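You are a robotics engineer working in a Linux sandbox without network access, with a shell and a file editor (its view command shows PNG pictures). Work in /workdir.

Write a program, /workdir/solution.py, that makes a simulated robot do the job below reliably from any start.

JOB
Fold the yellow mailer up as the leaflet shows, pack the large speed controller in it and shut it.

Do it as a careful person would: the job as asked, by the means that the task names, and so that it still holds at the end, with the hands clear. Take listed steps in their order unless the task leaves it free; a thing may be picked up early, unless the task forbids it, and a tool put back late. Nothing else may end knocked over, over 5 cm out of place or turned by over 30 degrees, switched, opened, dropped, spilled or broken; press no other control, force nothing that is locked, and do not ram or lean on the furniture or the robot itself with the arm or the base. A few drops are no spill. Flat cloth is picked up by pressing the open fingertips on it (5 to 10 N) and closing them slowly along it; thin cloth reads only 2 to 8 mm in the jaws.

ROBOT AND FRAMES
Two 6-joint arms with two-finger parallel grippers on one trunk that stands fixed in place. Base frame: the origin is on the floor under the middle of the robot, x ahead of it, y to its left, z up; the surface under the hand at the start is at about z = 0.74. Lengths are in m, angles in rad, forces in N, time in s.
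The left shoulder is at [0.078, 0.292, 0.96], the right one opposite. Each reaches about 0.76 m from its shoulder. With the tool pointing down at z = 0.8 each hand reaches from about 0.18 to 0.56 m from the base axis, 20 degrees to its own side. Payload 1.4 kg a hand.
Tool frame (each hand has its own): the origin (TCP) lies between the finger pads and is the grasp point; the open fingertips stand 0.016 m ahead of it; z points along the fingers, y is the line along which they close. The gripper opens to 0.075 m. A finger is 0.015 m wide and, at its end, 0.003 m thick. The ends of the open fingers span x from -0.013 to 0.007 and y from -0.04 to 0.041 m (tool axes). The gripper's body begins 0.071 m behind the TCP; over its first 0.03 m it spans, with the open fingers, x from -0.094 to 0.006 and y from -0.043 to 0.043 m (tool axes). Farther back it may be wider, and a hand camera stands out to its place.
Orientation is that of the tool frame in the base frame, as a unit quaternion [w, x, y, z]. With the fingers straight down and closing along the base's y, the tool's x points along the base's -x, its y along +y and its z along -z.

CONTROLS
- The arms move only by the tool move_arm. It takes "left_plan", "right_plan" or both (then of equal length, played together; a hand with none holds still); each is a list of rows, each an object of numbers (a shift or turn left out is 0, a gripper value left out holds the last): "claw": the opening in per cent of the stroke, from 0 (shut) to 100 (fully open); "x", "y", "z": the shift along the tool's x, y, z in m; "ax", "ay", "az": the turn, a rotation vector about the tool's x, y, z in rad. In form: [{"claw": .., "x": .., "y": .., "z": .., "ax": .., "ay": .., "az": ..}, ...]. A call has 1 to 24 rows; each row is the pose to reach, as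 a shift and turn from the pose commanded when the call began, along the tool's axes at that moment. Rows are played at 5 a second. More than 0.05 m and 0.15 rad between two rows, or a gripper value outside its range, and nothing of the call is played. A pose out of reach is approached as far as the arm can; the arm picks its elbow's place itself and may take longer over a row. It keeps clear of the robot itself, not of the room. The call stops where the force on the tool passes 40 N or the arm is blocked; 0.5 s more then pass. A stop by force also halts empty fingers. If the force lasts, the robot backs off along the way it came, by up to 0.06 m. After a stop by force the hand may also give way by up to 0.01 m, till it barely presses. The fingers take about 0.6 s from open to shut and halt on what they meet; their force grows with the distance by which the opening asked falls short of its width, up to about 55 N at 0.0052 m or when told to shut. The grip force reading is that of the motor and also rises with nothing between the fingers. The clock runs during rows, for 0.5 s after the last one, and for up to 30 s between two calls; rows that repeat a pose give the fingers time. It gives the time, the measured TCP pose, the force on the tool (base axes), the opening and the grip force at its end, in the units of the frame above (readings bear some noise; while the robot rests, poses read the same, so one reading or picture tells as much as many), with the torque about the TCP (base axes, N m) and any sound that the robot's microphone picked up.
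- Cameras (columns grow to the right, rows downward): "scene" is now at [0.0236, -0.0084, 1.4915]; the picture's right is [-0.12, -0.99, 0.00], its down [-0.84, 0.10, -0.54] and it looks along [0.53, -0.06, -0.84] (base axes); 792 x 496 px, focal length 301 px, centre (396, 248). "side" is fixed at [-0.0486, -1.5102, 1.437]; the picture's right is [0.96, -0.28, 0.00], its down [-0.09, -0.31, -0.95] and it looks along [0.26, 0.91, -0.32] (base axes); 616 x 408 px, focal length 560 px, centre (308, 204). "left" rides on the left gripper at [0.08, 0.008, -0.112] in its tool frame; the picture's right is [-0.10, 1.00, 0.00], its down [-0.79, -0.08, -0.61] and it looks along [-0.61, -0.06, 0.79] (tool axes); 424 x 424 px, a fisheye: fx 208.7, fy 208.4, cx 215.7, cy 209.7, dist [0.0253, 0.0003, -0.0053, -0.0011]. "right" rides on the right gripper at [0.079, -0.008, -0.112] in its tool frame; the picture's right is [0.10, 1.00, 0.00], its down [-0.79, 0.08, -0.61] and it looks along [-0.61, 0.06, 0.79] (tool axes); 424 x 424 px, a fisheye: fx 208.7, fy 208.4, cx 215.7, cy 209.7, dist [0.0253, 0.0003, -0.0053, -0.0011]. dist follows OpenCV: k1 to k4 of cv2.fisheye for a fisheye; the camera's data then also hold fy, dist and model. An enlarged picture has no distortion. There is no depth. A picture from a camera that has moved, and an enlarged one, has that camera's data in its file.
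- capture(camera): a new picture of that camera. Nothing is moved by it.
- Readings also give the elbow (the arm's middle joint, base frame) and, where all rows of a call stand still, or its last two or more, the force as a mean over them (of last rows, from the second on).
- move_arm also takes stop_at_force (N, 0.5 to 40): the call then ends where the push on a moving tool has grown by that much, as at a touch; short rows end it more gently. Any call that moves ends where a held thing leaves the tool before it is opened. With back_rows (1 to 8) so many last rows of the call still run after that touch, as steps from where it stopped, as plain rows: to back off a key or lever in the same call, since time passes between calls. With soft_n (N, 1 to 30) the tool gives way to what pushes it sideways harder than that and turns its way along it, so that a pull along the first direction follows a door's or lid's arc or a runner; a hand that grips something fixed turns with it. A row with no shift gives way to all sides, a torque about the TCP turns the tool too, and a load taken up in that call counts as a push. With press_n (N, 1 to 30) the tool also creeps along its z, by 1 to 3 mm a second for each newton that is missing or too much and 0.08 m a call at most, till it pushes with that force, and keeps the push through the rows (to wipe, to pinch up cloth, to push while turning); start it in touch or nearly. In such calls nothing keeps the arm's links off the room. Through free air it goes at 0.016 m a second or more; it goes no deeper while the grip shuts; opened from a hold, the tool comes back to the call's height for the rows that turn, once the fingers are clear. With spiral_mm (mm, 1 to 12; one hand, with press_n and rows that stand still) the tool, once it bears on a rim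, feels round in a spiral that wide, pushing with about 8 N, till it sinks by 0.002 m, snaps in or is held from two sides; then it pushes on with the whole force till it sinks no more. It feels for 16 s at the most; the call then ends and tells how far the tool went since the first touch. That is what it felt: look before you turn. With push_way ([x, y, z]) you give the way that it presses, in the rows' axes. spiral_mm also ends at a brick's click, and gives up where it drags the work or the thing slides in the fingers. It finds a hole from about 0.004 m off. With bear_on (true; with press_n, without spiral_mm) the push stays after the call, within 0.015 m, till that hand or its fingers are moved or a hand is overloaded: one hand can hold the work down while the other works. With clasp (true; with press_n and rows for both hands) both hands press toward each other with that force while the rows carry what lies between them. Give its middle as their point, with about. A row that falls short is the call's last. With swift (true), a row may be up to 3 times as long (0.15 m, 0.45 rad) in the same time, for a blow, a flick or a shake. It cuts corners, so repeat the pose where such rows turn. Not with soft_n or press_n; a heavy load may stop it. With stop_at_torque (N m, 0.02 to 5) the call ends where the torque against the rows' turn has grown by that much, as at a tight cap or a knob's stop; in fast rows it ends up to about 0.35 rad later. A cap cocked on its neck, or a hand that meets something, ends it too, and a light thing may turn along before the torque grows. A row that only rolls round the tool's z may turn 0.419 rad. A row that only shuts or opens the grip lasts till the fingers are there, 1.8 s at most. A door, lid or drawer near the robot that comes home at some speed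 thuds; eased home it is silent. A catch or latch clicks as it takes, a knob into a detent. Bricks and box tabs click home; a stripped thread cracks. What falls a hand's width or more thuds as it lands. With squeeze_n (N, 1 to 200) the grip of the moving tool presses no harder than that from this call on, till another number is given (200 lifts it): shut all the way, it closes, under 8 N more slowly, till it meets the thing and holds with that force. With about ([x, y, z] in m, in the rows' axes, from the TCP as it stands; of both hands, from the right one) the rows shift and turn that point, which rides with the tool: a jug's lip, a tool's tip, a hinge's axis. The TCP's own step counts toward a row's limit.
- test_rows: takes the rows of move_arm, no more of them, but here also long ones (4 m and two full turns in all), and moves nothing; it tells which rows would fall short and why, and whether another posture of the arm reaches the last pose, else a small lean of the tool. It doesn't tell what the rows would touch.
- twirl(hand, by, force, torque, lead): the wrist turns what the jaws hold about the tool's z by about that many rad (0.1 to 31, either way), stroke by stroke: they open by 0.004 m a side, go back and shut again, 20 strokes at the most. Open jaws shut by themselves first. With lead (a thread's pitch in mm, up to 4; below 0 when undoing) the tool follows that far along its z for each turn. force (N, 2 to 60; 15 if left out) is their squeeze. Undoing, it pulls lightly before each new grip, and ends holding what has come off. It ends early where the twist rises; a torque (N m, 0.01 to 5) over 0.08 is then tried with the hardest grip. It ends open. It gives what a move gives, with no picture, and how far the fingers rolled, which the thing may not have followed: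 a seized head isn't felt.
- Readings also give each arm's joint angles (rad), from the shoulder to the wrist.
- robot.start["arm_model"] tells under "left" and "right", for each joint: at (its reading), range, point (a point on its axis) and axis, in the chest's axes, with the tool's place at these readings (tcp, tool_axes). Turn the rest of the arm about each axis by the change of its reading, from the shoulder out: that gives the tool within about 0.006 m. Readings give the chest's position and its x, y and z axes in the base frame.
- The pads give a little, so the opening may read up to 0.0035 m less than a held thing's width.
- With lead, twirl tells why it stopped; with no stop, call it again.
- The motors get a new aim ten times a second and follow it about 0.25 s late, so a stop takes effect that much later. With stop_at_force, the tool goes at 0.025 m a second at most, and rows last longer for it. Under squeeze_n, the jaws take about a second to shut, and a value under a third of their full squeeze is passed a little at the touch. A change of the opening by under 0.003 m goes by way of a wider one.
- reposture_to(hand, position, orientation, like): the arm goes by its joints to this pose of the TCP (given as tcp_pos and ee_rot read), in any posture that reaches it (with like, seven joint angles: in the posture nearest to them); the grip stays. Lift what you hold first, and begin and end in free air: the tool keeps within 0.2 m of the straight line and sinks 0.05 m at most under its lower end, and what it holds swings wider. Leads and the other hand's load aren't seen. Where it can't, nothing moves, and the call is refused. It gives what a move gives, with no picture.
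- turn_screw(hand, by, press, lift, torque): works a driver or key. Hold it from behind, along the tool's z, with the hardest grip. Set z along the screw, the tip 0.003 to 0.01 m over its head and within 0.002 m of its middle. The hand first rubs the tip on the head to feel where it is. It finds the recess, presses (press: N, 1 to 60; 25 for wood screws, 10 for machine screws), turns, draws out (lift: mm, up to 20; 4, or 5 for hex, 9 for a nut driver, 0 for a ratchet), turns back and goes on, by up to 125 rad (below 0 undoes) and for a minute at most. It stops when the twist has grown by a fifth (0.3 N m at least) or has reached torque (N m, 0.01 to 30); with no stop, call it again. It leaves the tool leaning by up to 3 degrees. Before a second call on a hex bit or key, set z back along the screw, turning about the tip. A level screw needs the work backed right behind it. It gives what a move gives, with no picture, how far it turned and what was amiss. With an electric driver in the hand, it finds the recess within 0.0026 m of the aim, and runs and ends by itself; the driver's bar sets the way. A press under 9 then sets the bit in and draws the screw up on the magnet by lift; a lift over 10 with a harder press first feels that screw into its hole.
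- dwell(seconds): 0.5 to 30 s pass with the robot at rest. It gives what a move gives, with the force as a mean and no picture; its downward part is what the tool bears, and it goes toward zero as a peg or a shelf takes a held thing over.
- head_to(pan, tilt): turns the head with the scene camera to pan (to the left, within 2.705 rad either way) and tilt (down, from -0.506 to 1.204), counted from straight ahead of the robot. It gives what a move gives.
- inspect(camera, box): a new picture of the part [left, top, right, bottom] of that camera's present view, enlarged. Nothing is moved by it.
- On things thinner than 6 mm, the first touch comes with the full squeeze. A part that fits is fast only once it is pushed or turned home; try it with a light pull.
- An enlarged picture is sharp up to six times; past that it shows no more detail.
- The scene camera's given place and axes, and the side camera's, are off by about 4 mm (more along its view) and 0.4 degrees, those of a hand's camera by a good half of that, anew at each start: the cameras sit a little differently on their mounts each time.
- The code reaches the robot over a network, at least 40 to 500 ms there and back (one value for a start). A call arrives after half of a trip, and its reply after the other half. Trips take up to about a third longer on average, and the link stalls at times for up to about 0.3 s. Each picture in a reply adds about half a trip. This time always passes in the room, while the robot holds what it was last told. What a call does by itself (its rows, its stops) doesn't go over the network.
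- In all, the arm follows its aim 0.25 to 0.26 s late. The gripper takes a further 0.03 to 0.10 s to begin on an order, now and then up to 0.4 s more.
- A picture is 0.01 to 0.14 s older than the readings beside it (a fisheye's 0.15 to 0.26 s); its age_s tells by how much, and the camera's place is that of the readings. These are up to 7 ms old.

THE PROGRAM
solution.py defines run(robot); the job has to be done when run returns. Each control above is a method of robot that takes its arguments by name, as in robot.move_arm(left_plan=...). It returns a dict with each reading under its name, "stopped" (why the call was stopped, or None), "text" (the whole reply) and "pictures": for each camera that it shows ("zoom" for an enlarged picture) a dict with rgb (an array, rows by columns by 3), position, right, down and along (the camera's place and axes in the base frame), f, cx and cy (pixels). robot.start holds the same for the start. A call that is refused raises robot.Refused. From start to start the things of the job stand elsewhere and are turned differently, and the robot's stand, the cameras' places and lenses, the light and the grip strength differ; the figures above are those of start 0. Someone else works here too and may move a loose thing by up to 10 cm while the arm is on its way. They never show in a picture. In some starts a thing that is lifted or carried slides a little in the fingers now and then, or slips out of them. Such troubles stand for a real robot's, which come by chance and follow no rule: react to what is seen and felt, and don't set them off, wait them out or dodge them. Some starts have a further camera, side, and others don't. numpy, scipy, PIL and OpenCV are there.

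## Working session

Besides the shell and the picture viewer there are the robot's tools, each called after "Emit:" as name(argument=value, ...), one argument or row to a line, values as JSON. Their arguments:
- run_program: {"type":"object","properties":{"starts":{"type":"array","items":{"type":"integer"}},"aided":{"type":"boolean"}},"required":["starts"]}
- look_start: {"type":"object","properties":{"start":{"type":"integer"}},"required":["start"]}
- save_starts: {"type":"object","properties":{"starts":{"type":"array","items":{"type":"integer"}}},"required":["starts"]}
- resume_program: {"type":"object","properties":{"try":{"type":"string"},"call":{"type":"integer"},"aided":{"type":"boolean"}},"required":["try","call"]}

Start 0 reads:
clock: 0.0
left_tcp_pos: [0.2787, 0.1832, 1.0049]
left_ee_rot: [0.0, 0.002, 1.0, -0.011]
left_contact_force: [-0.2, 0.6, 0.1]
left_torque: [-0.03, 0.01, 0.03]
left_width: 0.0752
left_grasp_force: 0.0
left_joint angles: [0.408, 0.052, 0.0, 1.672, 1.407, 1.552, 0.403]
left_elbow: [0.0893, 0.2874, 1.2247]
right_tcp_pos: [0.2823, -0.43, 0.9837]
right_ee_rot: [-0.009, 0.007, 1.0, 0.004]
right_contact_force: [0.1, 0.8, 0.1]
right_torque: [0.02, 0.01, 0.0]
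right_width: 0.0751
right_grasp_force: 0.0
right_joint angles: [-0.457, 0.11, 0.0, 1.698, 1.354, 1.571, -0.442]
right_elbow: [0.1045, -0.3211, 1.2207]
chest position: [0.0, -0.0002, 0.9599]
chest axes: [[1.0, 0.0004, 0.0], [-0.0004, 1.0, 0.0], [0.0, 0.0, 1.0]]
head pan, tilt: [-0.119, 1.004]
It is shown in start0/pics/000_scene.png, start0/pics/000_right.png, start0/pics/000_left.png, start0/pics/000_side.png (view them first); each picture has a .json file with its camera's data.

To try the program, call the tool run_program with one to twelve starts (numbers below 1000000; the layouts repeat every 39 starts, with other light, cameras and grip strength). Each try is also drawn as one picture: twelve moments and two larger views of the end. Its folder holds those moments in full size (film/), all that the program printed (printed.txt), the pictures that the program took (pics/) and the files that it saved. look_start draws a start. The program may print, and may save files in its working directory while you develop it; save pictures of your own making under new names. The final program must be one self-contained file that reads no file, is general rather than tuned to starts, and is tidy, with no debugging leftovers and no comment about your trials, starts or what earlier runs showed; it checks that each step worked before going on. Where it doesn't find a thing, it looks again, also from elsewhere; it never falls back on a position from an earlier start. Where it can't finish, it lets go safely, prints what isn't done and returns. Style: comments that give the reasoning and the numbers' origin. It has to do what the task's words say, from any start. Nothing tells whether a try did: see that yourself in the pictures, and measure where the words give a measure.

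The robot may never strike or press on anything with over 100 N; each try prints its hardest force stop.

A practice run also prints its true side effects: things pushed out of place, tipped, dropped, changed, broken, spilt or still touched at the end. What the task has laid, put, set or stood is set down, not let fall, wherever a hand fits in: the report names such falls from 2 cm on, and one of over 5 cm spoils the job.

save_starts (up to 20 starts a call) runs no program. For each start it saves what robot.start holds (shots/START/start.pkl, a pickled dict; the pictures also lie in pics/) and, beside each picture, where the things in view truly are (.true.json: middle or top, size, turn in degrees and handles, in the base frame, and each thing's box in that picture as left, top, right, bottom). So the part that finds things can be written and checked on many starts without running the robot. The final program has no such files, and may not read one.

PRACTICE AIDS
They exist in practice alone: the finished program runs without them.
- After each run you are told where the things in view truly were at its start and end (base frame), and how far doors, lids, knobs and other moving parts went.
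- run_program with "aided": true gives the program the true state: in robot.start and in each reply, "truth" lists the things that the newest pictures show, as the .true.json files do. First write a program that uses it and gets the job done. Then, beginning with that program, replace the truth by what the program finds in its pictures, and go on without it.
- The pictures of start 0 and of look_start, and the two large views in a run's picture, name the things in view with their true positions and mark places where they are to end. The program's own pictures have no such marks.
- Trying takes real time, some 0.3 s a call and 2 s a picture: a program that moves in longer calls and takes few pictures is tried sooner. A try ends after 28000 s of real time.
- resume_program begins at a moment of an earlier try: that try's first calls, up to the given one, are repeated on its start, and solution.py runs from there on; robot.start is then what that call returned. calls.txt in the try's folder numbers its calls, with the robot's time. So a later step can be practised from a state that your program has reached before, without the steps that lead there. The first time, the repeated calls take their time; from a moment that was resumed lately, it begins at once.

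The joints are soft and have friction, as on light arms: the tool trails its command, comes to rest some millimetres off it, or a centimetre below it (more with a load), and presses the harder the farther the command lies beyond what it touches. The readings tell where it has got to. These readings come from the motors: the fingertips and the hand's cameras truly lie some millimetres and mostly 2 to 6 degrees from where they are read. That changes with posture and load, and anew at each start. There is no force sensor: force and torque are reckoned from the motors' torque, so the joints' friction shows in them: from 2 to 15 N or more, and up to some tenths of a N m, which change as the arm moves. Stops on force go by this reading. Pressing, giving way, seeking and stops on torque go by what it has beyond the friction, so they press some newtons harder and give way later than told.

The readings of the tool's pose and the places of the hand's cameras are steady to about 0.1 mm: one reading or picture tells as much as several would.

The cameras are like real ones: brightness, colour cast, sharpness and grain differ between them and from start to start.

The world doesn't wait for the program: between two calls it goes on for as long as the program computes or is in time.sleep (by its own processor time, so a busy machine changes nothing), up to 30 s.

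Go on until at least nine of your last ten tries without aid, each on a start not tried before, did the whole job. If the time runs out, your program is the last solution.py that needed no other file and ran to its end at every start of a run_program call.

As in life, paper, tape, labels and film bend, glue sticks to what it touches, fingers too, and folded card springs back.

```bash
cd /workdir; ls -laR . | head -60; nproc; free -g; python3 -c "import cv2, scipy, numpy; print(cv2.__version__, scipy.__version__, numpy.__version__)"; pip list 2>/dev/null
```

```text
.:
total 16
drwxr-xr-x  4 agent agent 4096 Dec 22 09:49 .
drwxr-xr-x 22 root  root  4096 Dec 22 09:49 ..
drwxr-xr-x  2 agent agent 4096 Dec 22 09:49 pics
drwxr-xr-x  3 agent agent 4096 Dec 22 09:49 start0

./pics:
total 8
drwxr-xr-x 2 agent agent 4096 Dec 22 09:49 .
drwxr-xr-x 4 agent agent 4096 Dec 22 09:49 ..

./start0:
total 12
drwxr-xr-x 3 agent agent 4096 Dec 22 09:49 .
drwxr-xr-x 4 agent agent 4096 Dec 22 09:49 ..
drwxr-xr-x 2 agent agent 4096 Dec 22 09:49 pics

./start0/pics:
total 1336
drwxr-xr-x 2 agent agent   4096 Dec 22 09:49 .
drwxr-xr-x 3 agent agent   4096 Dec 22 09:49 ..
-rw-r--r-- 1 agent agent    275 Jan  1  1970 000_left.json
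-rw-r--r-- 1 agent agent 234958 Jan  1  1970 000_left.png
-rw-r--r-- 1 agent agent    276 Jan  1  1970 000_right.json
-rw-r--r-- 1 agent agent 257752 Jan  1  1970 000_right.png
-rw-r--r-- 1 agent agent    199 Jan  1  1970 000_scene.json
-rw-r--r-- 1 agent agent 498210 Jan  1  1970 000_scene.png
-rw-r--r-- 1 agent agent    198 Jan  1  1970 000_side.json
-rw-r--r-- 1 agent agent 346754 Jan  1  1970 000_side.png
2
               total        used        free      shared  buff/cache   available
Mem:               3           0           3           0           0           3
Swap:              0           0           0
4.12.0 1.16.1 2.3.5
```

View /workdir/start0/pics/000_scene.png

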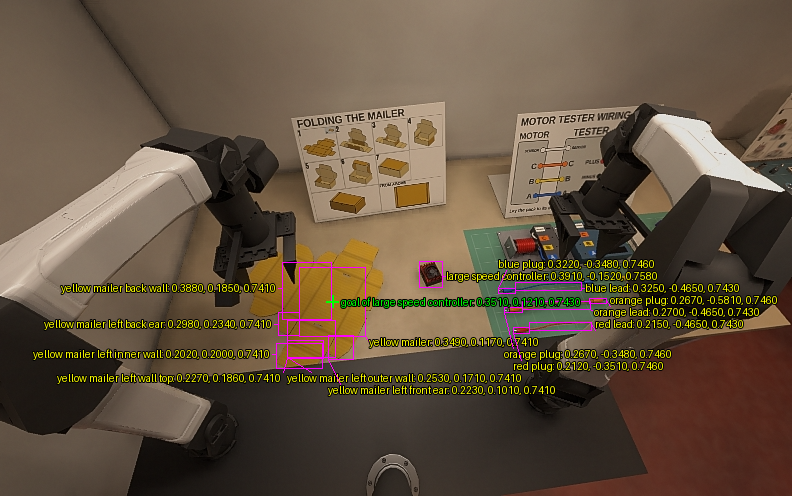

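View /workdir/start0/pics/000_right.png

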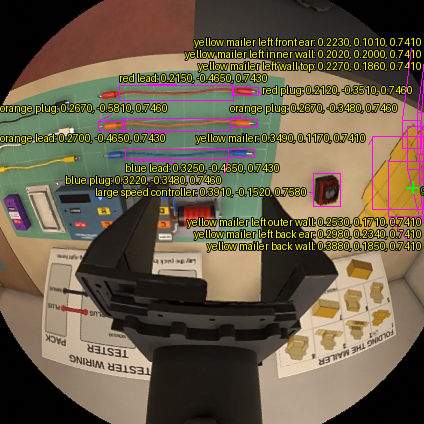

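View /workdir/start0/pics/000_left.png

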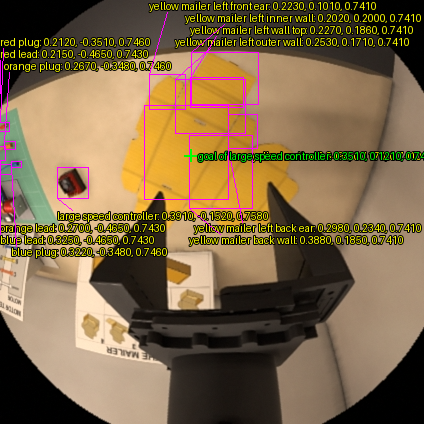

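View /workdir/start0/pics/000_side.png

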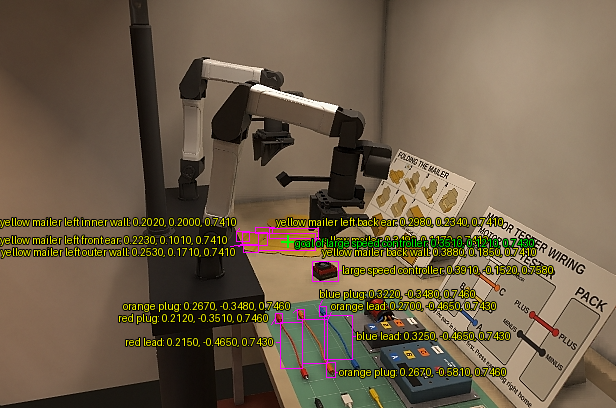

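Emit:
save_starts(
  starts=[0,1,2,3,4,5,6,7,8,9,10,11,12,13,14,15,16,17,18,19],
)

```text
shots/0: start.pkl, pics/000_scene.true.json, pics/000_right.true.json, pics/000_left.true.json, pics/000_side.true.json
shots/1: start.pkl, pics/000_scene.true.json, pics/000_right.true.json, pics/000_left.true.json, pics/000_side.true.json
shots/2: start.pkl, pics/000_scene.true.json, pics/000_right.true.json, pics/000_left.true.json, pics/000_side.true.json
shots/3: start.pkl, pics/000_scene.true.json, pics/000_right.true.json, pics/000_left.true.json, pics/000_side.true.json
shots/4: start.pkl, pics/000_scene.true.json, pics/000_right.true.json, pics/000_left.true.json, pics/000_side.true.json
shots/5: start.pkl, pics/000_scene.true.json, pics/000_right.true.json, pics/000_left.true.json, pics/000_side.true.json
shots/6: start.pkl, pics/000_scene.true.json, pics/000_right.true.json, pics/000_left.true.json, pics/000_side.true.json
shots/7: start.pkl, pics/000_scene.true.json, pics/000_right.true.json, pics/000_left.true.json, pics/000_side.true.json
shots/8: start.pkl, pics/000_scene.true.json, pics/000_right.true.json, pics/000_left.true.json, pics/000_side.true.json
shots/9: start.pkl, pics/000_scene.true.json, pics/000_right.true.json, pics/000_left.true.json, pics/000_side.true.json
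shots/10: start.pkl, pics/000_scene.true.json, pics/000_right.true.json, pics/000_left.true.json, pics/000_side.true.json
shots/11: start.pkl, pics/000_scene.true.json, pics/000_right.true.json, pics/000_left.true.json, pics/000_side.true.json
shots/12: start.pkl, pics/000_scene.true.json, pics/000_right.true.json, pics/000_left.true.json, pics/000_side.true.json
shots/13: start.pkl, pics/000_scene.true.json, pics/000_right.true.json, pics/000_left.true.json, pics/000_side.true.json
shots/14: start.pkl, pics/000_scene.true.json, pics/000_right.true.json, pics/000_left.true.json, pics/000_side.true.json
shots/15: start.pkl, pics/000_scene.true.json, pics/000_right.true.json, pics/000_left.true.json, pics/000_side.true.json
shots/16: start.pkl, pics/000_scene.true.json, pics/000_right.true.json, pics/000_left.true.json, pics/000_side.true.json
shots/17: start.pkl, pics/000_scene.true.json, pics/000_right.true.json, pics/000_left.true.json, pics/000_side.true.json
shots/18: start.pkl, pics/000_scene.true.json, pics/000_right.true.json, pics/000_left.true.json, pics/000_side.true.json
shots/19: start.pkl, pics/000_scene.true.json, pics/000_right.true.json, pics/000_left.true.json, pics/000_side.true.json
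```

```bash
cd /workdir; cat start0/pics/*.json; ls -R shots | head -40; python3 -m pip list 2>/dev/null; python3 --version; which gcc g++
```

```text
{"position": [0.1991, 0.1931, 1.1167], "right": [0.1009, 0.9946, -0.0218], "down": [0.7866, -0.0663, 0.6139], "along": [0.6092, -0.0791, -0.7891], "f": 208.7, "cx": 215.7, "cy": 209.7, "fy": 208.4, "dist": [0.0253, 0.0003, -0.0053, -0.0011], "model": "fisheye", "age_s": 0.2}{"position": [0.2051, -0.4377, 1.0975], "right": [-0.0841, 0.9965, 0.0093], "down": [0.7992, 0.0618, 0.5979], "along": [0.5952, 0.0578, -0.8015], "f": 208.7, "cx": 215.7, "cy": 209.7, "fy": 208.4, "dist": [0.0253, 0.0003, -0.0053, -0.0011], "model": "fisheye", "age_s": 0.171}{"position": [0.0236, -0.0084, 1.4915], "right": [-0.1187, -0.9929, 0.0], "down": [-0.8371, 0.1001, -0.5378], "along": [0.534, -0.0638, -0.8431], "f": 301.2, "cx": 396.0, "cy": 248.0, "age_s": 0.041}{"position": [-0.0486, -1.5102, 1.437], "right": [0.9608, -0.2772, 0.0], "down": [-0.0886, -0.307, -0.9476], "along": [0.2627, 0.9104, -0.3196], "f": 560.5, "cx": 308.0, "cy": 204.0, "age_s": 0.036}shots:
0
1
10
11
12
13
14
15
16
17
18
19
2
3
4
5
6
7
8
9

shots/0:
pics
start.pkl

shots/0/pics:
000_left.json
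000_left.png
000_left.true.json
000_right.json
000_right.png
000_right.true.json
000_scene.json
000_scene.png
000_scene.true.json
000_side.json
000_side.png
000_side.true.json

Python 3.13.15which: no gcc in (/usr/local/sbin:/usr/local/bin:/usr/sbin:/usr/bin:/sbin:/bin)
which: no g++ in (/usr/local/sbin:/usr/local/bin:/usr/sbin:/usr/bin:/sbin:/bin)
```

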